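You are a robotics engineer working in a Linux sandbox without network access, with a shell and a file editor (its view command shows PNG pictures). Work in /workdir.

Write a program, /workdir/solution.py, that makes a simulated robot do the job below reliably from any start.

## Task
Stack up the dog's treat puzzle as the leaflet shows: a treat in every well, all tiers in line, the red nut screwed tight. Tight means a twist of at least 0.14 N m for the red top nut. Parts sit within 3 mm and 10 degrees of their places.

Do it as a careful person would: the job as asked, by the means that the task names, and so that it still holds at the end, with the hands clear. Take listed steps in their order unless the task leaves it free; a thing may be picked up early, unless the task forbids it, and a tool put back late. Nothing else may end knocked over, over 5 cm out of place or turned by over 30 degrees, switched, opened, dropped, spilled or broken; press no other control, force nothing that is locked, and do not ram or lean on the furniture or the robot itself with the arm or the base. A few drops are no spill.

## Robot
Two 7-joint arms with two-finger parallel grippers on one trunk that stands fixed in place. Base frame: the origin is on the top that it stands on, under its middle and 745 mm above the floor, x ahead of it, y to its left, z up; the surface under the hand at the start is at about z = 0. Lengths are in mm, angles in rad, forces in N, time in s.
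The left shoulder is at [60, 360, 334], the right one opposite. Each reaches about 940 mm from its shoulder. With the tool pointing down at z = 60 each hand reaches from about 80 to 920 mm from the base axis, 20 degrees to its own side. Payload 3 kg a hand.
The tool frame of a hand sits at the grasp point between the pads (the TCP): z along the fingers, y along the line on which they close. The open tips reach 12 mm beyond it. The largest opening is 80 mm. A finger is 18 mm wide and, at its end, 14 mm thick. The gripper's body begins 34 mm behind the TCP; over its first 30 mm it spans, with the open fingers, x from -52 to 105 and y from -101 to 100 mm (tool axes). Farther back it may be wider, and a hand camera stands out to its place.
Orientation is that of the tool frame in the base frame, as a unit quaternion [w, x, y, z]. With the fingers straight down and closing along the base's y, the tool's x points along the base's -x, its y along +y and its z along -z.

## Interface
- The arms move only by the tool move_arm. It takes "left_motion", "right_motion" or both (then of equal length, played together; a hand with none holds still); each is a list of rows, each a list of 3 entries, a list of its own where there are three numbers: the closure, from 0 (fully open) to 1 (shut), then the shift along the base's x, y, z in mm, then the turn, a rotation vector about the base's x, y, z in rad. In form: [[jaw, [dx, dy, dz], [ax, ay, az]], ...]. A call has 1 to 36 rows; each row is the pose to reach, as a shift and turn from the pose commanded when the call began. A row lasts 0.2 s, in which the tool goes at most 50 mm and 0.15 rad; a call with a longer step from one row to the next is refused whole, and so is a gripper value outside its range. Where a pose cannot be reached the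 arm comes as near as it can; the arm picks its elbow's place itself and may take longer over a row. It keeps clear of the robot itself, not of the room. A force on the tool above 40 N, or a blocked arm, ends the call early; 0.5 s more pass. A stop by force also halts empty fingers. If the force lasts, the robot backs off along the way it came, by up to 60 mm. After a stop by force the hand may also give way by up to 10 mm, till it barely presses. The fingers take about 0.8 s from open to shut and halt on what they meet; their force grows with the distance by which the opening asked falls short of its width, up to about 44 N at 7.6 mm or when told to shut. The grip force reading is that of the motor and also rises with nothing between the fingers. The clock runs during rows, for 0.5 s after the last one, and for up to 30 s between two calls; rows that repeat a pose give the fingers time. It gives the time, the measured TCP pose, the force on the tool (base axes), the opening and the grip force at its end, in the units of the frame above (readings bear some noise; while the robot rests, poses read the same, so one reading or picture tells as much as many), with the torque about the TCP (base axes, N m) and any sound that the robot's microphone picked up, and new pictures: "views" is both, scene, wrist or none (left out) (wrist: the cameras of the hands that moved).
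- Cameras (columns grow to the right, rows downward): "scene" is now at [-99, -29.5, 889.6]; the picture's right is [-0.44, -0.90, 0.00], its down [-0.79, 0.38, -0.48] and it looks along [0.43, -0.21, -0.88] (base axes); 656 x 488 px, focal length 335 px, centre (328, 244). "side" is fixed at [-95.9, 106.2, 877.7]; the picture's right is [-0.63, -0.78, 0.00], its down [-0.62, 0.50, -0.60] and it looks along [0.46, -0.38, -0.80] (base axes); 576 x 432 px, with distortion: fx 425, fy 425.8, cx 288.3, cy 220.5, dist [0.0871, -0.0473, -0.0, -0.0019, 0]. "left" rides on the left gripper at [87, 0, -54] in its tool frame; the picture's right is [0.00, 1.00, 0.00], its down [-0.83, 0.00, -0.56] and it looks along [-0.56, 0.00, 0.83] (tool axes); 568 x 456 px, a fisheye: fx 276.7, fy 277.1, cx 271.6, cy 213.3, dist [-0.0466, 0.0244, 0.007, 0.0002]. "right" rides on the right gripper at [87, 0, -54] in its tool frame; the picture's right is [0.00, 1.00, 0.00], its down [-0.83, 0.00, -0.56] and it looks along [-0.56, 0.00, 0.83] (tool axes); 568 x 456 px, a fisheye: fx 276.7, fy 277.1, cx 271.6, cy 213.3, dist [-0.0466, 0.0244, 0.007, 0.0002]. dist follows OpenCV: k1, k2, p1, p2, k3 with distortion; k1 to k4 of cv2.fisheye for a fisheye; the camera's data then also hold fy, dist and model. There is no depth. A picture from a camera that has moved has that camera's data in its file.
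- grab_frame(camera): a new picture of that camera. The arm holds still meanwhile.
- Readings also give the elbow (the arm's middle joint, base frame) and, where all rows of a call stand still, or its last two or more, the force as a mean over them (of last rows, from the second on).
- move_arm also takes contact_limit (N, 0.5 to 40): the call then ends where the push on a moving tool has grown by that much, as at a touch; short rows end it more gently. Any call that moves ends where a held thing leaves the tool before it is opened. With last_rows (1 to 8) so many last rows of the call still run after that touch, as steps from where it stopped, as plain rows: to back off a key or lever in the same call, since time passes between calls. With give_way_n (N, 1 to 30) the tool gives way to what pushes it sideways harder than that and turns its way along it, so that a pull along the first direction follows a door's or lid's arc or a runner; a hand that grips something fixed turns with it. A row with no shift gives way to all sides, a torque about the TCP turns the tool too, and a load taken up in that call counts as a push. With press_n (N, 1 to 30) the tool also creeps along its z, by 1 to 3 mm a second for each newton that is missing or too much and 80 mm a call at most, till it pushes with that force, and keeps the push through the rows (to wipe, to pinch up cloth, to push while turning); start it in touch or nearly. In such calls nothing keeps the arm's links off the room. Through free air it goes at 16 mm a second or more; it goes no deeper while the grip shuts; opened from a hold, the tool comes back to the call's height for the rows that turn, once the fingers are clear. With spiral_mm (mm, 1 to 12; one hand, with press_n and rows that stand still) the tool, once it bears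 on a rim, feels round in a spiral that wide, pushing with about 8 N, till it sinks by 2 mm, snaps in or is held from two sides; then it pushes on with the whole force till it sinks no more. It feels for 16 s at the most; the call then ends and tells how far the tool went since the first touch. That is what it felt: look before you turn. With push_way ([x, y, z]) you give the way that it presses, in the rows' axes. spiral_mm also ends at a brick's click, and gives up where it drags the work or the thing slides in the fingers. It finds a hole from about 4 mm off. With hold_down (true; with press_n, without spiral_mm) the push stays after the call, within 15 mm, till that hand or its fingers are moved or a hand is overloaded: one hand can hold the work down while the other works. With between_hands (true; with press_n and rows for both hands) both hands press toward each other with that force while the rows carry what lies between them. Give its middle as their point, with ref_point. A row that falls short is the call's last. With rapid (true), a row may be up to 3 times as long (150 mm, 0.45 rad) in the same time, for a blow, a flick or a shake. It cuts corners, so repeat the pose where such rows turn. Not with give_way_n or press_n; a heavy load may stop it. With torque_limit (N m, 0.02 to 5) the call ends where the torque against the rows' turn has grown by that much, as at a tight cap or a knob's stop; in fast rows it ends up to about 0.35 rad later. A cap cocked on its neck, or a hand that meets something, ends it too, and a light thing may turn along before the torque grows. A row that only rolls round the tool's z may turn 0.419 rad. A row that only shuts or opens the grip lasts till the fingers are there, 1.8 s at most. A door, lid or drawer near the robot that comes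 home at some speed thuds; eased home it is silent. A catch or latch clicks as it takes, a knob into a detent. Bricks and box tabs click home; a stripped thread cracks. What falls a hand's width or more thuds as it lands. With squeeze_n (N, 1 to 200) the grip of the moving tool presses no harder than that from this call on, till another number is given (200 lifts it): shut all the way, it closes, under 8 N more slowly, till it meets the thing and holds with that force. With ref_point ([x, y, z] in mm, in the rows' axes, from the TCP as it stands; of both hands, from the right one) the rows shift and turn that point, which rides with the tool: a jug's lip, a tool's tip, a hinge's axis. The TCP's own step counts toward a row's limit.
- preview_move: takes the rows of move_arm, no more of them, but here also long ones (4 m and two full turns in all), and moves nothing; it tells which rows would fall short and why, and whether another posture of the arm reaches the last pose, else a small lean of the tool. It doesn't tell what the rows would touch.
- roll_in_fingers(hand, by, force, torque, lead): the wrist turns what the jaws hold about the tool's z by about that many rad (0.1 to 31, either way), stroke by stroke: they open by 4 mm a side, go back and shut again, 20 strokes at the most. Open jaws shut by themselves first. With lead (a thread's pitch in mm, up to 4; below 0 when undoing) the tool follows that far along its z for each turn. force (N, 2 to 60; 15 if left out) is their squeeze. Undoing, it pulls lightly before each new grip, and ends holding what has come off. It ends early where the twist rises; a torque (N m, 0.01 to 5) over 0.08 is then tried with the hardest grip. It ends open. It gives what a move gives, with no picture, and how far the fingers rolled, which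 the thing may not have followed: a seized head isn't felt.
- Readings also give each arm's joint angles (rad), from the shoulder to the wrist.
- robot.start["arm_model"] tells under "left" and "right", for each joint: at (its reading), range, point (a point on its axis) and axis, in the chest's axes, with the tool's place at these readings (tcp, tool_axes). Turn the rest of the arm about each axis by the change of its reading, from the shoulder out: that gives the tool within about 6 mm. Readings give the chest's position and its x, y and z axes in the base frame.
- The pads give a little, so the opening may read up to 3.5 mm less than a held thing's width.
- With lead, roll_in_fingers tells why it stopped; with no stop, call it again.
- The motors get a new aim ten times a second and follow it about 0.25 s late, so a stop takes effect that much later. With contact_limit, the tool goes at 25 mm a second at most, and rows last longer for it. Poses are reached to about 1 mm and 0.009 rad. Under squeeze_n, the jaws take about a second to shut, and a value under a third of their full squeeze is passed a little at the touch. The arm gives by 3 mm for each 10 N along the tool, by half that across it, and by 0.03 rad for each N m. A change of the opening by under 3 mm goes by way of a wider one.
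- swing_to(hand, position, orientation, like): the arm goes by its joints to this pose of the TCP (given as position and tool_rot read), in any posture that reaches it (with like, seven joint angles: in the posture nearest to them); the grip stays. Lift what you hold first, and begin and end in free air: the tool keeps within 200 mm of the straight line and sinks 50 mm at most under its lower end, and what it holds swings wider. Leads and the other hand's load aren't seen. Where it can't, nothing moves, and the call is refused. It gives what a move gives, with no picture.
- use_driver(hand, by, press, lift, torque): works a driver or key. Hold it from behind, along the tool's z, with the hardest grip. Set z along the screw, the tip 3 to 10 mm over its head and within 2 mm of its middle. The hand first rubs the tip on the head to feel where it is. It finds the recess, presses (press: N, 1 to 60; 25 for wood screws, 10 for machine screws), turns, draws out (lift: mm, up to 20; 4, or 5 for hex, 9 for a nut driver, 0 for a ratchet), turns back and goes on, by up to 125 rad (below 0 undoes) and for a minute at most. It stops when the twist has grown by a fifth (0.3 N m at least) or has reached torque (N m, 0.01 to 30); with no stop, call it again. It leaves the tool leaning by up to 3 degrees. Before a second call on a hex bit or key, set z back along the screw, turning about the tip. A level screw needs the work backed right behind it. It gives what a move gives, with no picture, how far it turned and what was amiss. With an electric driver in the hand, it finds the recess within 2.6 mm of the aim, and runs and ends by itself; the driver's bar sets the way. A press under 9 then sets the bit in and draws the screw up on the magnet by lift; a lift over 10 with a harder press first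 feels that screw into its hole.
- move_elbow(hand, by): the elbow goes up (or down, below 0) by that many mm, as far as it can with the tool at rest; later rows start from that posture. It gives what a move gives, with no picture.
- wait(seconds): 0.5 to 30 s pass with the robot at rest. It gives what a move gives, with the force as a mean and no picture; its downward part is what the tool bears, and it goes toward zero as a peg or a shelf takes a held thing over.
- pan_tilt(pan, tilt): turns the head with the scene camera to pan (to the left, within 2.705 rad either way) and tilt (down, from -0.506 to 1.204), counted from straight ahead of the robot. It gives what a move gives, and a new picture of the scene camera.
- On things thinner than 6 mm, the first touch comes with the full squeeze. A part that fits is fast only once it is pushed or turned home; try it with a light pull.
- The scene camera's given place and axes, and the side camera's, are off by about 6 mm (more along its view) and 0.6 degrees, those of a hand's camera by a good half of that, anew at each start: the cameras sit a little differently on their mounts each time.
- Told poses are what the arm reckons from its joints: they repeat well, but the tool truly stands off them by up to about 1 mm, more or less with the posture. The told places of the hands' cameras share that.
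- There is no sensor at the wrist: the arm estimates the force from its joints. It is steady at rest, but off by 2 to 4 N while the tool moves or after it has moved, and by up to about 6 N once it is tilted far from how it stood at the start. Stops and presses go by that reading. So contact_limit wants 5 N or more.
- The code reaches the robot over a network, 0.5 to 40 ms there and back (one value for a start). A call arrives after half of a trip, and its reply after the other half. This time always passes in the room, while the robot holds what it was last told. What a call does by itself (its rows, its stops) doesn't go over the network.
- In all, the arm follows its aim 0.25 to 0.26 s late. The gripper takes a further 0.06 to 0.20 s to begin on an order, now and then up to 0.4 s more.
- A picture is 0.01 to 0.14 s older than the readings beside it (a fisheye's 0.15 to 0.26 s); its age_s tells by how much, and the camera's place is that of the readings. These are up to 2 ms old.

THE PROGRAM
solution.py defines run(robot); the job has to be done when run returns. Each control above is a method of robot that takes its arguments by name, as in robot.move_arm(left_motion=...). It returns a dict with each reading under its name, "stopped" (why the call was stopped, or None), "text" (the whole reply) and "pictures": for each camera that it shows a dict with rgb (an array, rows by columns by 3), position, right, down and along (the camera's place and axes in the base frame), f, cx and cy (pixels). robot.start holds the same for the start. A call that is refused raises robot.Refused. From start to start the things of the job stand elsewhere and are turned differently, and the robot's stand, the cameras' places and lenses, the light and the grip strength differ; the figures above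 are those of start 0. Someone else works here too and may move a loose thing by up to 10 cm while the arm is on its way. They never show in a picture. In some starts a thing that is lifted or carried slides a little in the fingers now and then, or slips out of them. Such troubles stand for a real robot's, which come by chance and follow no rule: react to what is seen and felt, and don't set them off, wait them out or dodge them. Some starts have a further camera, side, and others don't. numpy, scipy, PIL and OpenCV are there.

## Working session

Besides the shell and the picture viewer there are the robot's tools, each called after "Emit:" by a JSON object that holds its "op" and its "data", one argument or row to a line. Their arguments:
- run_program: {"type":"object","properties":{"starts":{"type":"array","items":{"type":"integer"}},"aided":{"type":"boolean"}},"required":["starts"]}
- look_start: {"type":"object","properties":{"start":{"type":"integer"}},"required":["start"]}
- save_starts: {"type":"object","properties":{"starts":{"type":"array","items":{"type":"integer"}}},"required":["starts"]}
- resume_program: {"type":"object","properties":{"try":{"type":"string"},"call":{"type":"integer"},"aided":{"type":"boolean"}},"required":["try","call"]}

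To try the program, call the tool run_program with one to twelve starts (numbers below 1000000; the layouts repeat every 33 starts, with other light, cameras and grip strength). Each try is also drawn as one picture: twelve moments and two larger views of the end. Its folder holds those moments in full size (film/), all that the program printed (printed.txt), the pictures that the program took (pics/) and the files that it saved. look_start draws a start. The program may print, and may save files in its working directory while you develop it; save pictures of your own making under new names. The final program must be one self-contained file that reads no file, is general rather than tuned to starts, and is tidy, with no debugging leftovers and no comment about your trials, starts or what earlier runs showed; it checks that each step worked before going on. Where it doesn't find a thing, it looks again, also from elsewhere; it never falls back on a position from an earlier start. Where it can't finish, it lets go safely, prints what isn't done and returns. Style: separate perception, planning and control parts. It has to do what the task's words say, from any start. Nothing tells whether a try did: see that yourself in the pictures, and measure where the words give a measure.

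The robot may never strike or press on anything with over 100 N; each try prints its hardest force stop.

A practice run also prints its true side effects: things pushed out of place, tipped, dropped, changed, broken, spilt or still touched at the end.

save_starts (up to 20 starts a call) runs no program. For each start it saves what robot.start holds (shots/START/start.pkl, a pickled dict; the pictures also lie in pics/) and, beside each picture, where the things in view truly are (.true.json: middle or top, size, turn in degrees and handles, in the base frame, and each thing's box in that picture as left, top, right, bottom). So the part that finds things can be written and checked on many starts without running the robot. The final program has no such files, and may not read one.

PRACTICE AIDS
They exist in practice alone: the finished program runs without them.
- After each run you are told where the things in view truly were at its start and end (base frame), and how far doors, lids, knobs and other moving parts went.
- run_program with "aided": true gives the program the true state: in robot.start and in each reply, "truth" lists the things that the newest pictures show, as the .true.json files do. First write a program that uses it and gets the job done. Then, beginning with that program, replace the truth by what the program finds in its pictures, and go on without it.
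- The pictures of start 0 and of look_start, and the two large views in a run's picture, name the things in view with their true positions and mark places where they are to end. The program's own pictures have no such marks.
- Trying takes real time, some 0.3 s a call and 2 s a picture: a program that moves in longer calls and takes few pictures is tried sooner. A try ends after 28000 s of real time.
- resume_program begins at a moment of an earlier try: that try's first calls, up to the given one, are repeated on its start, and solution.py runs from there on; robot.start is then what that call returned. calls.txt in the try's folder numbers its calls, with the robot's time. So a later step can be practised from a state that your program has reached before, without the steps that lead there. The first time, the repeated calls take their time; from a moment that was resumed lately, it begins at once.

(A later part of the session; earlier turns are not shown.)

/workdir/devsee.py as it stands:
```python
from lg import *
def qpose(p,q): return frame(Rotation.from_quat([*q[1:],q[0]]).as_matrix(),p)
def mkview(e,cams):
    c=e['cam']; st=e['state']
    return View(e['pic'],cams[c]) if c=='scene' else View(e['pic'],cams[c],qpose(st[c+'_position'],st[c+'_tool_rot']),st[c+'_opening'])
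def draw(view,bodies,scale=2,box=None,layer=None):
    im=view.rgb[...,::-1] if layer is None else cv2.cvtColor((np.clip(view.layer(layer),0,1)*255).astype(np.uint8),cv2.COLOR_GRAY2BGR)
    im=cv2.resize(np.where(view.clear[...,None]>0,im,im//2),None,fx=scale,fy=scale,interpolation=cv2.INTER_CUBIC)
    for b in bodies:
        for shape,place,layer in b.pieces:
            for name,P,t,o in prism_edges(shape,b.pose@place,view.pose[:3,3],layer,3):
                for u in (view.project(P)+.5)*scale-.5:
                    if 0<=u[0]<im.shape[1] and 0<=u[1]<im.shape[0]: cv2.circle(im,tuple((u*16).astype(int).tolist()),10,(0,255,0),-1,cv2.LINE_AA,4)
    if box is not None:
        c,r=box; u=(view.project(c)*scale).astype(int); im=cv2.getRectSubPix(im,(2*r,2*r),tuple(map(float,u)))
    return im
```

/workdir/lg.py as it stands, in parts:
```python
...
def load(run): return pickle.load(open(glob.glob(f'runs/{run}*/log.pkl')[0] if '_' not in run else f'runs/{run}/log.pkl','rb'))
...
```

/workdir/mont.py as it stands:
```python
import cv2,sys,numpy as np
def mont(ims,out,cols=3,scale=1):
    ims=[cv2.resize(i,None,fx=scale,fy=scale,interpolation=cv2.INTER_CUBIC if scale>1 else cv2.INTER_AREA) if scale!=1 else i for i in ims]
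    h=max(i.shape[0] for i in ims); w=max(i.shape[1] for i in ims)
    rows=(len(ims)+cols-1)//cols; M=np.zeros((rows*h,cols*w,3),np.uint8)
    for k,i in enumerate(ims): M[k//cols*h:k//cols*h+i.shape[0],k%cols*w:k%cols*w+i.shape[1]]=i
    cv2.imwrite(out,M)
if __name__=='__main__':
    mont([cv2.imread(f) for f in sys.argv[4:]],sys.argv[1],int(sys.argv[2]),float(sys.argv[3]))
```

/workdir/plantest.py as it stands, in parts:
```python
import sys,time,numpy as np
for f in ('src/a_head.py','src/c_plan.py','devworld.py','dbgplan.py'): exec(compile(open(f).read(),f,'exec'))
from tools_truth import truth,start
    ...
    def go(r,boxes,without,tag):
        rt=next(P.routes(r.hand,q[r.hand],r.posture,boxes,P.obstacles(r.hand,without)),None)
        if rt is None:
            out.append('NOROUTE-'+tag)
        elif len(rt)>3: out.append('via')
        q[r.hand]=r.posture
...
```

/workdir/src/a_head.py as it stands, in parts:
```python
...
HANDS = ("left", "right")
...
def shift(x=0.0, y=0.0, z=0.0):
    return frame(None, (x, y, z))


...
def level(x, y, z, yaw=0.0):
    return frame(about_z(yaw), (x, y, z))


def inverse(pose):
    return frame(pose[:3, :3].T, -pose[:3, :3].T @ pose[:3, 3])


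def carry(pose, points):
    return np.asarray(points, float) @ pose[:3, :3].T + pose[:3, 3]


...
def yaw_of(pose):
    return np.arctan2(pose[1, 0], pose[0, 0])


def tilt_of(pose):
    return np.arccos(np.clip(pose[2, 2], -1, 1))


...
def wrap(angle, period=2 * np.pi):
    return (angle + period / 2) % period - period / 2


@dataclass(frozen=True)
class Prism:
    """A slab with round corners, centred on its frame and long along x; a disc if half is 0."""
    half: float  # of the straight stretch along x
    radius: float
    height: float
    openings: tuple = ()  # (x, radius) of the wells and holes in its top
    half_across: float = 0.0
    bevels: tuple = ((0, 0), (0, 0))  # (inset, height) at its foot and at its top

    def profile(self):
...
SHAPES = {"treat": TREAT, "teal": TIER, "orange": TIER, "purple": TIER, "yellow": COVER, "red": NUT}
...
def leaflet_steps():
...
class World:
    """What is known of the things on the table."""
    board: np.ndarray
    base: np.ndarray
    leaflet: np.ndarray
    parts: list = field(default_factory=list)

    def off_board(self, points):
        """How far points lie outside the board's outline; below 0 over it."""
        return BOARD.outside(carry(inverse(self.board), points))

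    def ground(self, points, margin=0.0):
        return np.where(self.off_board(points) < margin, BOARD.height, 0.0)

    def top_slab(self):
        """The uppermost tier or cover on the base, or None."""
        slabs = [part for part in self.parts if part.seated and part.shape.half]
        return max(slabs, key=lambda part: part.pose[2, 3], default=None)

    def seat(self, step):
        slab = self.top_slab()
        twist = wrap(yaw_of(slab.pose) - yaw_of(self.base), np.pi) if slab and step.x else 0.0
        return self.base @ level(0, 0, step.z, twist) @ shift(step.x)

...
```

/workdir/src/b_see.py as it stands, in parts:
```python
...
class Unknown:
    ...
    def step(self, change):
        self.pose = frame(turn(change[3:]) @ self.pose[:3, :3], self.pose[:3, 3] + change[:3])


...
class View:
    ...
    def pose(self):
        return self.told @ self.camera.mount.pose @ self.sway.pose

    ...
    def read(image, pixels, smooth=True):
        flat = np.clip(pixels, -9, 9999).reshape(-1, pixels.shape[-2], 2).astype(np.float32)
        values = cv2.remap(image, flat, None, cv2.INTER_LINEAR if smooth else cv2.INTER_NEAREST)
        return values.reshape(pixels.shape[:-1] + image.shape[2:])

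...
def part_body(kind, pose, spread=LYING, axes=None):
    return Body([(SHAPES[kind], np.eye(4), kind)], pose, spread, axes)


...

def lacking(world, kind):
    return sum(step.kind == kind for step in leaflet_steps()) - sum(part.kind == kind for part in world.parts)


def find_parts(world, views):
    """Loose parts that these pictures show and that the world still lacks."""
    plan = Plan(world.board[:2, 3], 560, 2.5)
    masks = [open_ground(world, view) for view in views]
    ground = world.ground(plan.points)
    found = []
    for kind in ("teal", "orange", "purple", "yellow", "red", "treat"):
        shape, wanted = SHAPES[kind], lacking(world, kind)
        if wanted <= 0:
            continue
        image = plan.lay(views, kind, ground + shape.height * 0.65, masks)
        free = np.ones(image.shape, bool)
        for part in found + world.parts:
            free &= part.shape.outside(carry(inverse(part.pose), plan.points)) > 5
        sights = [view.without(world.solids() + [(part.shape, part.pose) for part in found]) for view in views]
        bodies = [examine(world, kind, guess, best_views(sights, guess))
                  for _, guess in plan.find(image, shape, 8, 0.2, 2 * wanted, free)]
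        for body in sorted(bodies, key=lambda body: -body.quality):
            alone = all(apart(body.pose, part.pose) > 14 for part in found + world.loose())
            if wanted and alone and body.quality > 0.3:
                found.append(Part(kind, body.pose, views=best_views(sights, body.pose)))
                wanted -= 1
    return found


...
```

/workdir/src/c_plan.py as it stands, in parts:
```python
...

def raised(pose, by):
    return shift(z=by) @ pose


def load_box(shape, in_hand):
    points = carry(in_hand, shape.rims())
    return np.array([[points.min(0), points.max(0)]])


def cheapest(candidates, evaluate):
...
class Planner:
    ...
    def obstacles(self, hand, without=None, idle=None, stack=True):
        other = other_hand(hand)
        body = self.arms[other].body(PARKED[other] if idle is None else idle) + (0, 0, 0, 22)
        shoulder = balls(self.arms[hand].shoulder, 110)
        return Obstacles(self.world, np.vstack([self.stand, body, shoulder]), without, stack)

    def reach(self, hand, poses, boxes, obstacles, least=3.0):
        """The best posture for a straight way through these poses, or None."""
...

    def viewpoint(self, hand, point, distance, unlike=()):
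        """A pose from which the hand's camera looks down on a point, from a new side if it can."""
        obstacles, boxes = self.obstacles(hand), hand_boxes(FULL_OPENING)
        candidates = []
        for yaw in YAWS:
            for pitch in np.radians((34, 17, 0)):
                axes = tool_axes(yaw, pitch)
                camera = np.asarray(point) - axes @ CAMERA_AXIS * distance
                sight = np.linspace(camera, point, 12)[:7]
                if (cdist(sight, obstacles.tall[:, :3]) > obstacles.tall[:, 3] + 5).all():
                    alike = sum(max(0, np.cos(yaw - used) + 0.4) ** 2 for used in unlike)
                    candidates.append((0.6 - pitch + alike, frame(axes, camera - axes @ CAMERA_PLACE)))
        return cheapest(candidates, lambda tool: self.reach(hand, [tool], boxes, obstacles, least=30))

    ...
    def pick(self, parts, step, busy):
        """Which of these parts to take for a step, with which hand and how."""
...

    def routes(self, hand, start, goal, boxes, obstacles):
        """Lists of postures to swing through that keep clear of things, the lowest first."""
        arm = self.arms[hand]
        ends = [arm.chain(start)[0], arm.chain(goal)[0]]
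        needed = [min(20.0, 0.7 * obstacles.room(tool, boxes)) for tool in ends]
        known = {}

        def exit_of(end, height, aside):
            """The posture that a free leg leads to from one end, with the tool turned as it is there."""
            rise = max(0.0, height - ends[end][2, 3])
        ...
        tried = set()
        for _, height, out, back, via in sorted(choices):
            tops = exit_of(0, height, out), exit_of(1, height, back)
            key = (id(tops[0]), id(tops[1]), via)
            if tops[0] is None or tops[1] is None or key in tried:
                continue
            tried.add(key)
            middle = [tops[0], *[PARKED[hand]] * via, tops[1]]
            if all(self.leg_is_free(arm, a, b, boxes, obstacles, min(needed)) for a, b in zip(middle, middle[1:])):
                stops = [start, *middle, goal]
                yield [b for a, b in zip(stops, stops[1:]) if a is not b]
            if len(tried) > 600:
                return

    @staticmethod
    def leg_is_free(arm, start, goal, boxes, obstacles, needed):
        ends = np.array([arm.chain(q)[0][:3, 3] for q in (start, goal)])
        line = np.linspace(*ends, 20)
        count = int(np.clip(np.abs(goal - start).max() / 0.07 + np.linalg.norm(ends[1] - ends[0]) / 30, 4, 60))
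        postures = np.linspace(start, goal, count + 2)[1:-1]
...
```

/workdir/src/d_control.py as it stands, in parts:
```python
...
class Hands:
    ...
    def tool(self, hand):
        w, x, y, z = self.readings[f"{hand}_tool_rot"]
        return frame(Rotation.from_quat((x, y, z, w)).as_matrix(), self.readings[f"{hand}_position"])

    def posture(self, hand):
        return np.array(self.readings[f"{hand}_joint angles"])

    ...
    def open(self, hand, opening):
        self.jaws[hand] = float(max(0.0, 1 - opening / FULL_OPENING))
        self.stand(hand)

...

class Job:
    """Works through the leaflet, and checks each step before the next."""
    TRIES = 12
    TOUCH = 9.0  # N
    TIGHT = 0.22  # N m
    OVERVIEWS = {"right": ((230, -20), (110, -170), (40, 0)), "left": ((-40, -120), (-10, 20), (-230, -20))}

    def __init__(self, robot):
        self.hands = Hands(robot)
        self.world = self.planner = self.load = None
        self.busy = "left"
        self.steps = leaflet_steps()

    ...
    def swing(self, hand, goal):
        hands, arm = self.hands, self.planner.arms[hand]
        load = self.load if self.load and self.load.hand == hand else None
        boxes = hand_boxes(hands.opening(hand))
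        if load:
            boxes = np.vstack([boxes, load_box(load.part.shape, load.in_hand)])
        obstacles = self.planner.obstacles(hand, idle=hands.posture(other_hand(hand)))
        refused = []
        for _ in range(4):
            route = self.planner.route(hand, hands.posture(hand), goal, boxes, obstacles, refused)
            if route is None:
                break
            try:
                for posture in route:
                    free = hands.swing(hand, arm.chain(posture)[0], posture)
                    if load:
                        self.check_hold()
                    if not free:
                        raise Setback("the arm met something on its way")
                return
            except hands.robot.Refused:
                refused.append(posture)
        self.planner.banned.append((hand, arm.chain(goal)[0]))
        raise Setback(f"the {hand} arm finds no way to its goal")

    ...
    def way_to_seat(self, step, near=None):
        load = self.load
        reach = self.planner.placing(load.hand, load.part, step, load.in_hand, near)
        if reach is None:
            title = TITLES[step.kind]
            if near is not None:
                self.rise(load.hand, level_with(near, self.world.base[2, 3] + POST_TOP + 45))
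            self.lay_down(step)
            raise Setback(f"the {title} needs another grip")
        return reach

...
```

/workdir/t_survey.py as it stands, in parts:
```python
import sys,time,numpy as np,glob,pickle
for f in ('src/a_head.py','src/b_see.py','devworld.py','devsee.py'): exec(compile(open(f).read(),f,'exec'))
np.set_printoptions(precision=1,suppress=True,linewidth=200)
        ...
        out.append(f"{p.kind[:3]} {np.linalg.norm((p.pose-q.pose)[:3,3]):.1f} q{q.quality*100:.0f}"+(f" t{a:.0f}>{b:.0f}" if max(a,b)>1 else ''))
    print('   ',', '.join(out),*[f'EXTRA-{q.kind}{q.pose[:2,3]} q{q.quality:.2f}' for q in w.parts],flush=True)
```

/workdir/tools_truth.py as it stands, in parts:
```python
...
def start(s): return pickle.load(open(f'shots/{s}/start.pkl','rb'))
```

```bash
cd /workdir && df -h . | tail -1 && python3 - <<'E'
s=open('src/a_head.py').read()
s=s.replace("""@dataclass(frozen=True)
class Step:""","""@dataclass
class Load:
    \"\"\"A part between the fingers.\"\"\"
    hand: str
    part: Part
    in_hand: np.ndarray  # its pose in the tool's frame


@dataclass(frozen=True)
class Step:""")
s=s.replace("""    parts: list = field(default_factory=list)

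    def off_board""","""    parts: list = field(default_factory=list)
    load: Load = None

    def lacking(self, kind):
        \"\"\"How many parts of a kind are not accounted for.\"\"\"
        known = self.parts + ([self.load.part] if self.load else [])
        return sum(step.kind == kind for step in leaflet_steps()) - sum(part.kind == kind for part in known)

    def off_board""")
s=s.replace("""def inverse(pose):""","""def raised(pose, by):
    return shift(z=by) @ pose


def at_height(pose, z):
    return raised(pose, z - pose[2, 3])


def inverse(pose):""")
open('src/a_head.py','w').write(s)
s=open('src/b_see.py').read()
a=s.index("def lacking"); b=s.index("def find_parts"); s=s[:a]+s[b:]
s=s.replace("lacking(world, ","world.lacking(")
open('src/b_see.py','w').write(s)
s=open('src/c_plan.py').read()
s=s.replace("""def raised(pose, by):
    return shift(z=by) @ pose


""","")
s=s.replace("def viewpoint(self, hand, point, distance, unlike=()):","def viewpoint(self, hand, point, distance, unlike, pitches):").replace("np.radians((34, 17, 0)):\n                axes","np.radians(pitches):\n                axes")
s=s.replace("""    def routes(self, hand, start, goal, boxes, obstacles):
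        \"\"\"Lists of postures to swing through that keep clear of things, the lowest first.\"\"\"""","""    def route(self, hand, start, goal, boxes, obstacles, refused=()):
        \"\"\"Postures to swing through that keep clear of things, or None. No leg is like a refused one.\"\"\"""")
s=s.replace("""            if all(self.leg_is_free(arm, a, b, boxes, obstacles, min(needed)) for a, b in zip(middle, middle[1:])):
                stops = [start, *middle, goal]
                yield [b for a, b in zip(stops, stops[1:]) if a is not b]
            if len(tried) > 600:
                return
""","""            stops = [start, *middle, goal]
            legs = [(a, b) for a, b in zip(stops, stops[1:]) if a is not b]
            if any(np.abs(np.subtract(leg, other)).max() < 0.15 for leg in legs for other in refused):
                continue
            if all(self.leg_is_free(arm, a, b, boxes, obstacles, min(needed)) for a, b in zip(middle, middle[1:])):
                return [b for _, b in legs]
            if len(tried) > 600:
                break
        return None
""")
open('src/c_plan.py','w').write(s)
s=open('src/d_control.py').read()
a=s.index("@dataclass\nclass Load"); b=s.index("class Job"); s=s[:a]+s[b:]
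s=s.replace("self.world = self.planner = self.load = None","self.world = self.planner = None")
s=s.replace("self.load","self.world.load").replace("level_with","at_height").replace("refused.append(posture)","refused.append((hands.posture(hand), posture))")
open('src/d_control.py','w').write(s)
s=open('plantest.py').read()
s=s.replace("next(P.routes(r.hand,q[r.hand],r.posture,boxes,P.obstacles(r.hand,without)),None)","P.route(r.hand,q[r.hand],r.posture,boxes,P.obstacles(r.hand,without))")
open('plantest.py','w').write(s)
E
cat > devlog.py <<'E'


# ---- development only ----
import pickle as _pickle, time as _time, traceback as _tb
_REPLAY=None
class _Logged:
    """Logs the calls; the first ones may be played back from an earlier log."""
    def __init__(s,robot,replay=None):
        s._r=robot; s.Refused=robot.Refused; s.replay=replay or []; s.start=replay[0][2] if replay else robot.start
        s.log=[('start',{},s.start)]; s.truth=s.start.get('truth'); s.clock=0
    def __getattr__(s,name):
        def call(**k):
            if len(s.log)<len(s.replay):
                n,k0,o=s.replay[len(s.log)]
                if n!=name: raise SystemExit(f'replay differs at {len(s.log)}: log has {n}, program calls {name}')
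                s.log.append((n,k0,o))
                if isinstance(o,tuple): raise s.Refused(o[1])
            else:
                try: o=getattr(s._r,name)(**k)
                except s.Refused as e:
                    s.log.append((name,k,('refused',str(e)))); print(f'   !{len(s.log)-1} refused',name,str(e)[:160]); raise
                s.log.append((name,k,o))
                if o.get('stopped') and 'as much as was asked' not in str(o['stopped']): print(f'   !{len(s.log)-1}',name,str(o['stopped'])[:110])
            if o.get('truth'): s.truth=o['truth']
            s.clock=o.get('clock',s.clock)
            return o
        return call
def _trace(r):
    f=lambda v:'['+' '.join(f'{x:.1f}' for x in v)+']'
    def wrap_(name,after):
        g=getattr(Job,name)
        def h(self,*a,**k):
            o=g(self,*a,**k); after(self,o,*a); return o
        setattr(Job,name,h)
    def took(j,o,pick):
        print(f'{len(r.log)-1} t{r.clock:.0f} take {pick.part.kind} {pick.reach.hand[0]} {f(pick.part.pose[:3,3])} tilt {np.degrees(tilt_of(pick.part.pose)):.0f}','' if o else 'REPLAN','' if pick.to_seat else 'RELAY')
    def seated(j,o,step):
        e=''
        if r.truth and o:
            T=[t for t in r.truth if step.kind in t['name'].split()]; B=[t for t in r.truth if t['name']=='puzzle base']
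            if T and B:
                s=j.world.seat(step)[:3,3]; t=min(T,key=lambda t:np.linalg.norm(t['centre']-s)); b=B[0]
                d=carry(inverse(level(*b['centre'][:2],10,np.radians(b['yaw']))),t['centre']); d[0]=abs(d[0])-abs(step.x); d[2]-=step.z
                e=f"true off {f(d)} tilt {t['tilt']}"+(f" yaw {wrap(t['yaw']-b['yaw'],180):.0f}" if SHAPES[step.kind].half else '')
        print(f'{len(r.log)-1} t{r.clock:.0f}   seat {step.kind} {o} {e}')
    wrap_('take',took); wrap_('seat',seated)
    wrap_('survey',lambda j,o:print(f'{len(r.log)-1} t{r.clock:.0f} survey',len(j.world.parts),'parts; mounts',*[f(j.hands.cameras[h].mount.pose[:3,3]) for h in HANDS]))
_run=run
def run(robot,replay=None):
    if _REPLAY: replay=_pickle.load(open(f'/workdir/runs/{_REPLAY[0]}/log.pkl','rb'))[:_REPLAY[1]+1]
    r=_Logged(robot,replay); t=_time.time(); _trace(r)
    try: _run(r)
    finally:
        if not getattr(robot,'offline',0): _pickle.dump(r.log,open('log.pkl','wb'))
        print('real',round(_time.time()-t),'s; cpu',round(_time.process_time()),'calls',len(r.log))
E
cat > build.sh <<'E'
#!/bin/bash
# build.sh [final] | build.sh RUN CALL
cd /workdir
cat src/a_head.py src/b_see.py src/c_plan.py src/d_control.py > final.py
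if [ "$1" = final ]; then cp final.py solution.py; else cat final.py devlog.py > solution.py; fi
if [ -n "$2" ]; then echo "_REPLAY=('$1',$2)" >> solution.py; fi
python3 -m py_compile solution.py; python3 -m pyflakes final.py 2>/dev/null
E
chmod +x build.sh; ./build.sh; OMP_NUM_THREADS=1 timeout 300 python3 t_survey.py '[::4]' 2>&1 | tail -8
```

```text
/dev/vda        252G  2.1G   80G   3% /
start26 6 True board [1.2 0.2] -0.3 base [1.2 0.3] -0.3 leaf [ 7.1 -0.2] 0.1 mounts [ 1.2 -0.8 -3.1] [-3.3 -3.6 -2.5] 11s
Traceback (most recent call last):
  File "/workdir/t_survey.py", line 21, in <module>
    out.append(f"{p.kind[:3]} {np.linalg.norm((p.pose-q.pose)[:3,3]):.1f} q{q.quality*100:.0f}"+(f" t{a:.0f}>{b:.0f}" if max(a,b)>1 else ''))
                                                                            ^^^^^^^^^
AttributeError: 'Part' object has no attribute 'quality'
```

```bash
cd /workdir && sed -i 's/ q{q.quality\*100:.0f}//; s/ q{q.quality:.2f}//' t_survey.py && OMP_NUM_THREADS=1 timeout 300 python3 t_survey.py '[1::3]' 2>&1 | tail -8; OMP_NUM_THREADS=1 timeout 300 python3 plantest.py '(1,2,4,5,7,11)'
```

```text
start5 6 True board [-0.9 -1.3] 0.2 base [-0.3 -1.2] 0.2 leaf [3.  1.3] 0.2 mounts [ 3.8  2.5 -4.5] [-2.5  2.1  2.4] 11s
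    tea 2.4 t6>6, ora 0.7, pur 2.4 t10>10, yel 3.2 t7>7, tre 2.6, tre 2.2 t90>90, tre 2.9, tre 1.6, tre 1.8, tre 2.3, tre 1.8, tre 1.3 t90>90, red 0.6
start20 6 True board [-0.5 -0.4] 0.1 base [-0.4 -0.1] 0.1 leaf [4.8 1.4] 0.1 mounts [ 4.5 -2.  -0.7] [2.4 1.  4.7] 10s
    tea 1.7, ora 1.9, pur 2.6, yel 0.7, tre 2.9, tre 0.4, tre 1.2, tre 6.7 t90>0, tre 1.4, tre 1.1, tre 2.7 t33>36, tre 1.7, red 1.6
start29 6 True board [ 0.1 -0.6] 0.2 base [0.2 0.1] 0.2 leaf [5.2 1.5] 0.3 mounts [ 0.8  0.  -3.4] [ 0.7  2.2 -4.6] 10s
    tea 1.4, ora 2.1, pur 3.5, yel 1.3, tre 1.4, tre 2.5, tre 1.6, tre 1.6 t90>90, tre 1.1, tre 2.4, tre 3.0, tre 1.1, red 1.9
start6 5 True board [ 0.8 -0.8] 0.4 base [0.4 0.3] 0.4 leaf [4.9 2.8] 0.6 mounts [-0.5  0.3 -8.9] [2.7 2.9 8.7] 10s
    tea 4.1, ora 3.0, pur 4.5, yel 2.2, tre 2.5, tre 1.8, tre 1.9, tre 3.5 t39>40, tre 1.5, tre 3.8 t30>34, tre 9.2, tre 2.8, red 1.8
1 4s l r r l l l l l l l l r [RELAY red [ 403. -460.] t24 r p15 c0.4 > r p39 c0.1] l
2 6s l r r l l l l r l r [RELAY treat [216.  57.] t90 l p-18 c1.3 > l p45 c2.2] l r [RELAY red [ 200. -274.] t0 l p-15 c0.5 > l p-15 c0.1] l
4 5s l r r l l l l r l l l r l
5 6s l r [teal [ 690. -411.] r p20 c0.1 > r p15 c0.7 x27] l l l l l l [RELAY treat [ 624. -461.] t90 r p-18 c0.1 > r p45 c1.0] l [RELAY treat [ 383. -449.] t90 r p-18 c1.5 > r p45 c1.0] l r l
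7 6s l r r l l l l r l l l r l
11 5s l l r l r l l r l l r r l
```

Emit:
{"op": "run_program", "data": {
  "starts": [4,7,11,1],
  "aided": true
}}

```text
start 4: the program ran to its end; ended at 464 s after 341 calls; force stops 0; side effects: none; picture: runs/015_start4/film.png
truly, at the start (base frame, mm): teal puzzle tier middle [654.0, -460.0, 16.0], turned 27.0 degrees; orange puzzle tier middle [325.0, 11.0, 21.0], turned -37.0 degrees; purple puzzle tier middle [204.0, -55.0, 21.0], turned -141.0 degrees; yellow puzzle cover middle [552.0, -304.0, 17.0], turned -135.0 degrees; round dog treat middle [263.0, -354.0, 8.0], turned 90.0 degrees; round dog treat middle [166.0, -274.0, 8.0], turned 178.0 degrees; round dog treat middle [206.0, 80.0, 8.0], turned -4.0 degrees; round dog treat middle [378.0, -462.0, 8.0], turned -117.0 degrees; round dog treat middle [419.0, -186.0, 18.0], turned 114.0 degrees; round dog treat middle [537.0, -510.0, 18.0], turned -16.0 degrees; round dog treat middle [71.0, -170.0, 8.0], turned -38.0 degrees; round dog treat middle [500.0, -182.0, 18.0], turned -111.0 degrees; red top nut middle [386.0, -109.0, 21.0], turned 0.0 degrees; puzzle leaflet middle [629.0, -64.0, 133.0], turned -45.0 degrees; puzzle base middle [357.0, -265.0, 74.0], turned -45.0 degrees; white toy board middle [400.0, -223.0, 5.0], turned -45.0 degrees
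truly, at the end (base frame, mm): teal puzzle tier middle [356.0, -264.0, 55.0], turned -45.0 degrees; orange puzzle tier middle [356.0, -265.0, 77.0], turned -45.0 degrees; purple puzzle tier middle [357.0, -265.0, 99.0], turned -47.0 degrees; yellow puzzle cover middle [552.0, -304.0, 17.0], turned -135.0 degrees; round dog treat middle [322.0, -231.0, 78.0], turned 150.0 degrees; round dog treat middle [166.0, -274.0, 8.0], turned 178.0 degrees; round dog treat middle [323.0, -228.0, 34.0], turned -128.0 degrees; round dog treat middle [389.0, -302.0, 100.0], turned -148.0 degrees; round dog treat middle [391.0, -296.0, 56.0], turned 8.0 degrees; round dog treat middle [389.0, -301.0, 34.0], turned -44.0 degrees; round dog treat middle [392.0, -303.0, 78.0], turned -39.0 degrees; round dog treat middle [323.0, -231.0, 56.0], turned 31.0 degrees; red top nut middle [386.0, -109.0, 21.0], turned 0.0 degrees
truly, parts that move: fridge door turns from 0 (shut) to 112 (open) degrees: 0 at the start, 0 to 0 on the way, 0 at the end
reat True true off [-1.4 -2.1 0.5] tilt 0
   !226 refused swing_to it found no way there; nothing moved
   !228 refused swing_to it found no way there; nothing moved
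   !230 refused swing_to it found no way there; nothing moved
   !232 refused swing_to it found no way there; nothing moved
Trying again: the left arm finds no way to its goal
   !233 refused swing_to it found no way there; nothing moved
   !235 refused swing_to it found no way there; nothing moved
   !237 refused swing_to it found no way there; nothing moved
   !239 refused swing_to it found no way there; nothing moved
Trying again: the left arm finds no way to its goal
   !240 refused swing_to it found no way there; nothing moved
251 t320 take treat l [261.8 -353.8 7.5] tilt 0  
265 t334   seat treat True true off [-4.9 -1.4 0.5] tilt 0
275 t350 take purple l [201.9 -55.7 21.1] tilt 0  
286 t387   seat purple True true off [1.4 0.0 0.0] tilt 0 yaw -2
297 t403 take treat r [378.0 -462.1 7.5] tilt 0  
309 t413   seat treat True true off [-2.8 -3.5 0.5] tilt 0
Trying again: the right arm finds no way to its goal
   !312 refused swing_to it found no way there; nothing moved
   !314 refused swing_to it found no way there; nothing moved
   !316 refused swing_to it found no way there; nothing moved
   !318 refused swing_to it found no way there; nothing moved
Trying again: the left arm finds no way to its goal
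   !319 refused swing_to it found no way there; nothing moved
   !321 refused swing_to it found no way there; nothing moved
   !323 refused swing_to it found no way there; nothing moved
   !325 refused swing_to it found no way there; nothing moved
Trying again: the left arm finds no way to its goal
Trying again: the hand could not get down to the treat
Trying again: the right arm finds no way to its goal
   !335 refused swing_to it found no way there; nothing moved
   !337 refused swing_to it found no way there; nothing moved
   !338 refused swing_to it found no way there; nothing moved
   !340 refused swing_to it found no way there; nothing moved
Trying again: the left arm finds no way to its goal
Trying again: the treat cannot be gripped where it lies
Trying again: the treat cannot be gripped where it lies
Trying again: the treat cannot be gripped where it lies
Trying again: the treat cannot be gripped where it lies
Trying again: the treat cannot be gripped where it lies
Giving up: the treat cannot be gripped where it lies
Not done: treat, yellow cover, red nut
real 647 s; cpu 37 calls 342

start 7: the program ran to its end; ended at 352 s after 236 calls; force stops 0; side effects: none; picture: runs/015_start7/film.png
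truly, at the start (base frame, mm): teal puzzle tier middle [670.0, -362.0, 21.0], turned 152.0 degrees; orange puzzle tier middle [318.0, -71.0, 21.0], turned -135.0 degrees; purple puzzle tier middle [172.0, -4.0, 19.0], turned 48.0 degrees; yellow puzzle cover middle [552.0, -304.0, 17.0], turned -135.0 degrees; round dog treat middle [294.0, 64.0, 18.0], turned -138.0 degrees; round dog treat middle [364.0, -141.0, 18.0], turned -67.0 degrees; round dog treat middle [382.0, -85.0, 18.0], turned -53.0 degrees; round dog treat middle [581.0, -385.0, 18.0], turned 38.0 degrees; round dog treat middle [215.0, -345.0, 8.0], turned 159.0 degrees; round dog treat middle [298.0, -327.0, 18.0], turned -133.0 degrees; round dog treat middle [129.0, -151.0, 18.0], turned -125.0 degrees; round dog treat middle [435.0, -518.0, 8.0], turned 101.0 degrees; red top nut middle [480.0, -190.0, 21.0], turned -68.0 degrees; puzzle leaflet middle [647.0, -79.0, 133.0], turned -43.0 degrees; white toy board middle [400.0, -223.0, 5.0], turned -45.0 degrees; puzzle base middle [357.0, -265.0, 74.0], turned -45.0 degrees
truly, at the end (base frame, mm): teal puzzle tier middle [357.0, -266.0, 55.0], turned 135.0 degrees; orange puzzle tier middle [357.0, -266.0, 77.0], turned -45.0 degrees; purple puzzle tier middle [120.0, -3.0, 11.0], turned 44.0 degrees; yellow puzzle cover middle [552.0, -304.0, 17.0], turned -135.0 degrees; round dog treat middle [325.0, -231.0, 56.0], turned 147.0 degrees; round dog treat middle [325.0, -229.0, 34.0], turned 86.0 degrees; round dog treat middle [398.0, -302.0, 34.0], turned -7.0 degrees; round dog treat middle [392.0, -299.0, 56.0], turned -54.0 degrees; round dog treat middle [215.0, -345.0, 8.0], turned 159.0 degrees; round dog treat middle [298.0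, -327.0, 18.0], turned -133.0 degrees; round dog treat middle [397.0, -305.0, 78.0], turned 8.0 degrees; round dog treat middle [319.0, -232.0, 78.0], turned 160.0 degrees; red top nut middle [480.0, -190.0, 21.0], turned -68.0 degrees
32 t62 survey 13 parts; mounts [-2.8 4.5 -2.3] [2.3 0.3 -5.7]
42 t87 take treat l [381.5 -83.5 17.5] tilt 0  
54 t98   seat treat True true off [1.4 3.5 0.5] tilt 0
66 t115 take treat l [364.2 -139.3 17.5] tilt 0  
78 t129   seat treat True true off [-4.9 2.8 0.5] tilt 0
89 t146 take teal r [669.3 -361.1 21.2] tilt 0  
98 t160   seat teal True true off [0.7 -0.7 0.0] tilt 0 yaw 0
108 t173 take treat r [580.7 -384.1 17.5] tilt 0  
120 t184   seat treat True true off [-4.2 0.7 0.5] tilt 0
131 t200 take treat l [295.9 65.3 17.5] tilt 0  
143 t211   seat treat True true off [-6.3 1.4 0.5] tilt 0
153 t227 take orange l [317.9 -70.1 21.3] tilt 0  
   !159 move_arm stopped in row 3 (left hand): it sank and bears again, or is held from two sides; the commanded pose is now th
164 t249   seat orange True true off [0.7 -0.7 0.0] tilt 0 yaw 0
175 t267 take treat l [127.8 -149.9 17.5] tilt 0  
188 t283   seat treat True true off [3.6 0.0 0.5] tilt 0
   !189 refused swing_to it found no way there; nothing moved
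   !191 refused swing_to it found no way there; nothing moved
   !193 refused swing_to it found no way there; nothing moved
   !195 refused swing_to it found no way there; nothing moved
Trying again: the left arm finds no way to its goal
   !196 refused swing_to it found no way there; nothing moved
   !199 refused swing_to it found no way there; nothing moved
   !201 refused swing_to it found no way there; nothing moved
   !202 refused swing_to it found no way there; nothing moved
Trying again: the left arm finds no way to its goal
213 t320 take treat r [434.3 -517.8 7.5] tilt 0  
226 t332   seat treat True true off [-2.8 -3.5 0.5] tilt 0
235 t344 take purple l [172.9 -2.1 19.5] tilt 16 REPLAN 
Trying again: the purple tier cannot be gripped where it lies
Trying again: the purple tier cannot be gripped where it lies
Trying again: the purple tier cannot be gripped where it lies
Trying again: the purple tier cannot be gripped where it lies
Trying again: the purple tier cannot be gripped where it lies
Trying again: the purple tier cannot be gripped where it lies
Trying again: the purple tier cannot be gripped where it lies
Trying again: the purple tier cannot be gripped where it lies
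Trying again: the purple tier cannot be gripped where it lies
Trying again: the purple tier cannot be gripped where it lies
Giving up: the purple tier cannot be gripped where it lies
Not done: purple tier, treat, treat, yellow cover, red nut
real 469 s; cpu 30 calls 237

start 11: the program ran to its end; ended at 392 s after 281 calls; force stops 0; side effects: none; picture: runs/015_start11/film.png
truly, at the start (base frame, mm): teal puzzle tier middle [707.0, -386.0, 17.0], turned -133.0 degrees; orange puzzle tier middle [301.0, -86.0, 21.0], turned -131.0 degrees; purple puzzle tier middle [252.0, 38.0, 21.0], turned -164.0 degrees; yellow puzzle cover middle [552.0, -304.0, 17.0], turned -135.0 degrees; round dog treat middle [120.0, -252.0, 8.0], turned 13.0 degrees; round dog treat middle [458.0, -545.0, 8.0], turned 98.0 degrees; round dog treat middle [98.0, -158.0, 8.0], turned -37.0 degrees; round dog treat middle [212.0, -276.0, 8.0], turned 104.0 degrees; round dog treat middle [364.0, -128.0, 18.0], turned 115.0 degrees; round dog treat middle [501.0, -519.0, 18.0], turned 133.0 degrees; round dog treat middle [262.0, -322.0, 8.0], turned 118.0 degrees; round dog treat middle [346.0, -433.0, 8.0], turned 23.0 degrees; red top nut middle [414.0, -157.0, 21.0], turned 40.0 degrees; puzzle leaflet middle [629.0, -64.0, 133.0], turned -45.0 degrees; puzzle base middle [357.0, -265.0, 74.0], turned -45.0 degrees; white toy board middle [400.0, -223.0, 5.0], turned -45.0 degrees
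truly, at the end (base frame, mm): teal puzzle tier middle [357.0, -265.0, 55.0], turned 134.0 degrees; orange puzzle tier middle [356.0, -265.0, 77.0], turned -45.0 degrees; purple puzzle tier middle [252.0, 38.0, 21.0], turned -164.0 degrees; yellow puzzle cover middle [552.0, -304.0, 17.0], turned -135.0 degrees; round dog treat middle [120.0, -252.0, 8.0], turned 13.0 degrees; round dog treat middle [320.0, -230.0, 56.0], turned -173.0 degrees; round dog treat middle [390.0, -298.0, 83.0], turned 53.0 degrees; round dog treat middle [212.0, -276.0, 8.0], turned 104.0 degrees; round dog treat middle [398.0, -303.0, 34.0], turned -65.0 degrees; round dog treat middle [320.0, -232.0, 34.0], turned -122.0 degrees; round dog treat middle [262.0, -322.0, 8.0], turned 118.0 degrees; round dog treat middle [389.0, -301.0, 56.0], turned -9.0 degrees; red top nut middle [414.0, -157.0, 21.0], turned 40.0 degrees
truly, parts that move: fridge door turns from 0 (shut) to 112 (open) degrees: 0 at the start, 0 to 0 on the way, 0 at the end
the treat
Trying again: the hand could not get down to the treat
   !88 refused swing_to it found no way there; nothing moved
   !90 refused swing_to it found no way there; nothing moved
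   !92 refused swing_to it found no way there; nothing moved
   !94 refused swing_to it found no way there; nothing moved
Trying again: the left arm finds no way to its goal
105 t157 take treat r [500.7 -518.5 17.5] tilt 0  
119 t170   seat treat True true off [-3.5 -2.8 0.5] tilt 0
129 t183 take teal r [705.9 -386.1 18.0] tilt 12  
   !135 move_arm stopped in row 3 (right hand): it sank and bears again, or is held from two sides; the commanded pose is now t
   !137 move_arm stopped in row 3 (right hand): it sank and bears again, or is held from two sides; the commanded pose is now t
142 t213   seat teal True true off [0.7 0.7 0.0] tilt 0 yaw -1
152 t225 take treat r [345.7 -432.9 7.5] tilt 0  
164 t235   seat treat True true off [-4.9 -2.8 0.5] tilt 0
   !167 refused swing_to it found no way there; nothing moved
   !169 refused swing_to it found no way there; nothing moved
   !171 refused swing_to it found no way there; nothing moved
   !173 refused swing_to it found no way there; nothing moved
Trying again: the left arm finds no way to its goal
184 t258 take treat r [457.6 -544.7 7.5] tilt 0  
198 t272   seat treat True true off [-2.1 -1.4 0.5] tilt 0
209 t288 take orange l [300.0 -85.3 21.3] tilt 0  
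218 t306   seat orange True true off [0.0 0.0 0.0] tilt 0 yaw 0
229 t324 take treat l [97.7 -156.3 7.5] tilt 0  RELAY
250 t347 take treat l [486.4 -213.7 17.5] tilt 0  
Trying again: the treat did not go into its well
Trying again: the treat did not go into its well
280 t375   seat treat True true off [-6.3 0.0 5.5] tilt 48
Trying again: the treat cannot be gripped where it lies
Trying again: the treat cannot be gripped where it lies
Trying again: the treat cannot be gripped where it lies
Trying again: the treat cannot be gripped where it lies
Trying again: the treat cannot be gripped where it lies
Trying again: the treat cannot be gripped where it lies
Trying again: the treat cannot be gripped where it lies
Trying again: the treat cannot be gripped where it lies
Trying again: the treat cannot be gripped where it lies
Trying again: the treat cannot be gripped where it lies
Trying again: the treat cannot be gripped where it lies
Giving up: the treat cannot be gripped where it lies
Not done: treat, purple tier, treat, treat, yellow cover, red nut
real 548 s; cpu 47 calls 282

start 1: the program ran to its end; ended at 627 s after 398 calls; force stops 0; side effects: none; picture: runs/015_start1/film.png
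truly, at the start (base frame, mm): teal puzzle tier middle [663.0, -447.0, 16.0], turned 63.0 degrees; orange puzzle tier middle [269.0, 38.0, 21.0], turned -57.0 degrees; purple puzzle tier middle [151.0, 25.0, 17.0], turned -43.0 degrees; yellow puzzle cover middle [522.0, -352.0, 17.0], turned 47.0 degrees; round dog treat middle [480.0, -264.0, 18.0], turned 22.0 degrees; round dog treat middle [371.0, -129.0, 18.0], turned -120.0 degrees; round dog treat middle [185.0, -272.0, 8.0], turned -134.0 degrees; round dog treat middle [663.0, -327.0, 18.0], turned -25.0 degrees; round dog treat middle [99.0, -214.0, 8.0], turned -37.0 degrees; round dog treat middle [499.0, -217.0, 18.0], turned -54.0 degrees; round dog treat middle [474.0, -93.0, 18.0], turned 172.0 degrees; round dog treat middle [511.0, -156.0, 18.0], turned 143.0 degrees; red top nut middle [403.0, -460.0, 18.0], turned 133.0 degrees; puzzle leaflet middle [661.0, -90.0, 133.0], turned -46.0 degrees; puzzle base middle [357.0, -265.0, 74.0], turned -45.0 degrees; white toy board middle [400.0, -223.0, 5.0], turned -45.0 degrees
truly, at the end (base frame, mm): teal puzzle tier middle [355.0, -263.0, 55.0], turned -45.0 degrees; orange puzzle tier middle [355.0, -263.0, 77.0], turned -45.0 degrees; purple puzzle tier middle [355.0, -263.0, 99.0], turned -45.0 degrees; yellow puzzle cover middle [355.0, -264.0, 117.0], turned -45.0 degrees; round dog treat middle [318.0, -222.0, 34.0], turned -98.0 degrees; round dog treat middle [321.0, -230.0, 56.0], turned -18.0 degrees; round dog treat middle [322.0, -230.0, 99.0], turned 136.0 degrees; round dog treat middle [391.0, -296.0, 34.0], turned -177.0 degrees; round dog treat middle [321.0, -229.0, 78.0], turned -128.0 degrees; round dog treat middle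 [398.0, -302.0, 56.0], turned 126.0 degrees; round dog treat middle [396.0, -305.0, 99.0], turned -83.0 degrees; round dog treat middle [395.0, -304.0, 77.0], turned -98.0 degrees; red top nut middle [355.0, -263.0, 135.0], turned -15.0 degrees
[2.9 3.5 0.5] tilt 0
   !91 refused swing_to it found no way there; nothing moved
100 t158 take teal r [663.3 -446.7 17.5] tilt 8 REPLAN 
113 t176 take teal r [640.7 -508.7 11.5] tilt 0  
122 t190   seat teal True true off [0.0 0.0 0.0] tilt 0 yaw 0
133 t207 take treat l [497.8 -218.2 17.5] tilt 0  
145 t220   seat treat True true off [3.6 2.8 0.5] tilt 0
157 t237 take treat l [369.4 -131.3 17.5] tilt 0  
169 t253   seat treat True true off [-5.6 -0.7 0.5] tilt 0
179 t267 take orange l [267.8 38.2 21.3] tilt 0  
   !187 move_arm stopped in row 3 (left hand): it sank and bears again, or is held from two sides; the commanded pose is now th
   !191 move_arm stopped in row 3 (left hand): it sank and bears again, or is held from two sides; the commanded pose is now th
Trying again: the orange tier did not slide down the post
201 t341   seat orange True true off [0.0 -0.0 0.0] tilt 0 yaw 0
211 t352 take treat l [509.9 -157.7 17.5] tilt 0  
223 t367   seat treat True true off [5.0 0.0 0.5] tilt 0
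   !225 refused swing_to it found no way there; nothing moved
   !227 refused swing_to it found no way there; nothing moved
   !229 refused swing_to it found no way there; nothing moved
   !231 refused swing_to it found no way there; nothing moved
Trying again: the left arm finds no way to its goal
Trying again: the hand could not get down to the treat
   !240 refused swing_to it found no way there; nothing moved
   !242 refused swing_to it found no way there; nothing moved
   !243 refused swing_to it found no way there; nothing moved
   !245 refused swing_to it found no way there; nothing moved
Trying again: the left arm finds no way to its goal
255 t406 take treat l [98.5 -215.0 7.5] tilt 0  
268 t420   seat treat True true off [-5.6 0.7 4.5] tilt 33
278 t435 take purple l [150.0 25.6 18.1] tilt 5  
287 t448   seat purple True true off [0.0 -0.0 0.0] tilt 0 yaw 0
297 t460 take treat l [472.9 -94.6 17.5] tilt 0  
309 t474   seat treat True true off [5.7 -0.7 -0.5] tilt 0
320 t488 take treat l [185.8 -272.1 7.5] tilt 0  
333 t501   seat treat True true off [-6.3 0.0 0.5] tilt 0
344 t519 take yellow r [522.5 -351.6 17.2] tilt 0  
354 t533   seat yellow True true off [0.7 -0.7 0.0] tilt 0 yaw 0
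365 t547 take red r [403.5 -459.9 19.5] tilt 33  RELAY
386 t576 take red l [447.1 -176.1 21.3] tilt 0  
   !393 roll_in_fingers the grip shut on nothing
397 t625   seat red True true off [0.0 -0.0 -0.2] tilt 2
The puzzle is stacked and its nut is tight.
real 926 s; cpu 29 calls 399
```

```bash
cd /workdir && cat > rp.py <<'E'
"""Offline replay: from rp import *; hooks; play(run, upto)"""
import sys,pickle,numpy as np,glob
from mont import mont
np.set_printoptions(precision=1,suppress=True,linewidth=220)
def boot(run,own=True):
    """own: the code that made the run; else the present one"""
    src=open(f'runs/{run}/solution.py').read() if own else ''.join(open(f).read() for f in ('src/a_head.py','src/b_see.py','src/c_plan.py','src/d_control.py','devlog.py'))
    G={'__name__':'sol'}; import types; m=types.ModuleType('sol'); sys.modules['sol']=m; G=m.__dict__
    exec(compile(src,'sol','exec'),G); G['_REPLAY']=None
    for f in ('devworld.py','devsee.py'): exec(compile(open(f).read(),f,'exec'),G)
    G['LOG']=pickle.load(open(f'runs/{run}/log.pkl','rb')); return m
class Off:
    offline=1
    class Refused(Exception): pass
    def __getattr__(s,n):
        def f(**k): raise SystemExit('end of log')
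        return f
def hook(m,name,after,cls=None):
    o=cls or m; g=getattr(o,name)
    def h(*a,**k):
        r=g(*a,**k); after(r,*a); return r
    setattr(o,name,h)
def play(m,upto=None,quiet=True):
    if quiet:
        m.print=lambda *a,**k:None
    I=m.Job.__init__
    def init(s,robot): I(s,robot); m.JOB=s; m.R=robot
    m.Job.__init__=init
    try: m.run(Off(),m.LOG[:upto])
    except SystemExit as e: print('--',e)
E
cat > d1.py <<'E'
from rp import *
m=boot(sys.argv[1]); ims=[]
def held(r,part,view,before):
    if part.kind!='treat': return
    print(len(m.R.log)-1,'held',before[:3,3],'->',None if r is None else r[:3,3],None if r is None else round(np.degrees(np.arctan2(r[0,2],-r[2,2]))),'open',view.opening)
    if r is not None and len(ims)<12: ims.append(m.draw(view,[m.part_body('treat',view.tool@r)],2,((view.tool@r)[:3,3],130)))
def stack(r,world,view): print(len(m.R.log)-1,'  stack',r,world.base[:2,3],round(np.degrees(m.yaw_of(world.base)),1))
def well(r,world,view,seat):
    print('   well',None if r is None else (m.inverse(seat)@r)[:2,3], 'seat',seat[:2,3],[t['centre'] for t in m.R.truth if 'treat' in t['name'] and np.linalg.norm(t['centre']-seat[:3,3])<12])
    if len(ims)<12: ims.append(m.draw(view,[m.part_body('treat',seat if r is None else r)],3,(seat[:3,3],130)))
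def go(r,j,pose,seated):
    T=j.hands.tool(j.busy); print('   let go: tool',T[:3,3],'yaw',round(np.degrees(m.yaw_of(T))),'tip',m.carry(T,(0,0,12)))
hook(m,'fit_held',held); hook(m,'follow_stack',stack); hook(m,'fit_treat_in_well',well); hook(m,'let_go',go,m.Job)
play(m,int(sys.argv[2])); mont(ims,'v/a.png',6,.8)
E
OMP_NUM_THREADS=1 timeout 300 python3 d1.py 015_start7 146
```

```text
Traceback (most recent call last):
  File "/workdir/d1.py", line 2, in <module>
    m=boot(sys.argv[1]); ims=[]
  File "/workdir/rp.py", line 11, in boot
    G['LOG']=pickle.load(open(f'runs/{run}/log.pkl','rb')); return m
                         ~~~~^^^^^^^^^^^^^^^^^^^^^^^^^^^^
FileNotFoundError: [Errno 2] No such file or directory: 'runs/015_start7/log.pkl'
```

View /workdir/v/a.png

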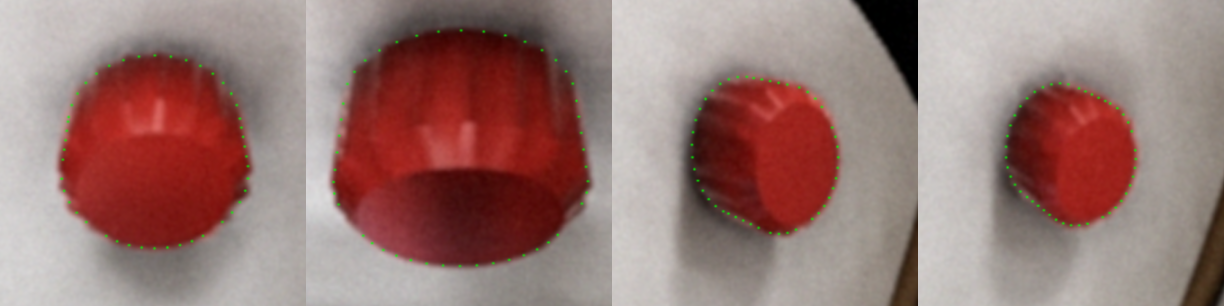

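```bash
cd /workdir && ls -la runs/015_start7 runs/015_start1 runs/014_start1 | grep -v '^total'; ls runs/015_start7/pics | wc -l; ls runs/015_start7/pics | sed -n '9,16p'; head -c 1500 runs/015_start7/pics/0*_right.json | tail -c 700; sed -n 1,8p runs/015_start7/calls.txt
```

```text
runs/014_start1:
drwxr-xr-x  4 agent agent     4096 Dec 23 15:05 .
drwxr-xr-x 28 agent agent     4096 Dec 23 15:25 ..
-rw-r--r--  1 agent agent      577 Jan  1  1970 calls.txt
drwxr-xr-x  2 agent agent     4096 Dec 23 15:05 film
-rw-r--r--  1 agent agent  1567802 Jan  1  1970 film.png
-rw-r--r--  1 agent agent 11344817 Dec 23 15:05 log.pkl
drwxr-xr-x  2 agent agent     4096 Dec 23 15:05 pics
-rw-r--r--  1 agent agent       43 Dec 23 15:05 printed.txt
-rw-r--r--  1 agent agent    37546 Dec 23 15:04 solution.py

runs/015_start1:
drwxr-xr-x  4 agent agent    4096 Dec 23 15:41 .
drwxr-xr-x 28 agent agent    4096 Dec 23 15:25 ..
-rw-r--r--  1 agent agent    7847 Jan  1  1970 calls.txt
drwxr-xr-x  2 agent agent    4096 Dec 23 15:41 film
-rw-r--r--  1 agent agent 1694489 Jan  1  1970 film.png
drwxr-xr-x  2 agent agent    4096 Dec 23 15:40 pics
-rw-r--r--  1 agent agent    2801 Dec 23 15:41 printed.txt
-rw-r--r--  1 agent agent   83527 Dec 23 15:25 solution.py

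runs/015_start7:
drwxr-xr-x  4 agent agent    4096 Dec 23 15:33 .
drwxr-xr-x 28 agent agent    4096 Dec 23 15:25 ..
-rw-r--r--  1 agent agent    4521 Jan  1  1970 calls.txt
drwxr-xr-x  2 agent agent    4096 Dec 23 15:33 film
-rw-r--r--  1 agent agent 1710571 Jan  1  1970 film.png
drwxr-xr-x  2 agent agent    4096 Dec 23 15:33 pics
-rw-r--r--  1 agent agent    2484 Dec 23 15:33 printed.txt
-rw-r--r--  1 agent agent   83527 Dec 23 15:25 solution.py
108
005_right.json
005_right.png
009_right.json
009_right.png
013_right.json
013_right.png
017_right.json
017_right.png
, 0.0244, 0.007, 0.0002], "model": "fisheye", "age_s": 0.258}
==> runs/015_start7/pics/017_right.json <==
{"position": [480.7, -218.7, 222.2], "right": [0.2596, -0.9657, -0.0015], "down": [-0.7963, -0.2149, 0.5655], "along": [-0.5464, -0.1455, -0.8248], "f": 276.7, "cx": 271.6, "cy": 213.3, "fy": 277.1, "dist": [-0.0466, 0.0244, 0.007, 0.0002], "model": "fisheye", "age_s": 0.261}
==> runs/015_start7/pics/021_right.json <==
{"position": [304.2, -145.8, 222.2], "right": [0.8641, 0.5034, -0.0013], "down": [0.4155, -0.7118, 0.5663], "along": [0.2842, -0.4898, -0.8242], "f": 276.7, "cx": 271.6, "cy": 213.3, "fy": 277.1, "dist": [-0.0466, 0.0244, 0.007, 0.0002], "model": "fisheye", "age_s": 0.254}1 3.6 s swing_to
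2 6.5 s swing_to
3 7.5 s wait
4 7.5 s grab_frame
5 13.0 s swing_to
6 14.0 s wait
7 14.0 s grab_frame
8 17.8 s swing_to
```

```bash
cd /workdir && ls runs/015_start7/pics | grep png | sed -n '13,40p' | tr '\n' ' '; sed -n 33,56p runs/015_start7/calls.txt | tr '\n' ';'; python3 - <<'E'
import cv2,glob
from mont import mont
F=sorted(glob.glob('runs/015_start7/pics/*.png'))[14:24]
ims=[]
for f in F:
    im=cv2.imread(f)[90:400,120:430].copy(); cv2.putText(im,f.split('/')[-1][:3],(3,25),0,.9,(0,0,255),2); ims.append(im)
mont(ims,'v/a.png',5,.85)
E
```

```text
037_left.png 041_left.png 046_left.png 049_left.png 057_left.png 060_left.png 067_left.png 074_left.png 077_left.png 085_left.png 088_left.png 095_left.png 101_right.png 104_right.png 111_right.png 118_right.png 123_right.png 126_right.png 133_right.png 136_right.png 142_right.png 148_left.png 151_left.png 158_left.png 161_left.png 168_left.png 172_left.png 176_left.png 33 77.4 s swing_to;34 78.5 s move_arm;35 79.5 s wait;36 79.5 s grab_frame;37 80.9 s move_arm;38 81.9 s wait;39 81.9 s grab_frame;40 83.6 s move_arm;41 86.0 s move_arm;42 87.3 s move_arm;43 89.5 s swing_to;44 90.5 s wait;45 90.5 s grab_frame;46 92.1 s move_arm;47 93.1 s wait;48 93.1 s grab_frame;49 93.9 s move_arm;50 94.8 s move_arm;51 95.8 s move_arm;52 97.1 s move_arm;53 98.1 s wait;54 98.1 s grab_frame;55 99.4 s swing_to;56 104.6 s swing_to;
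```

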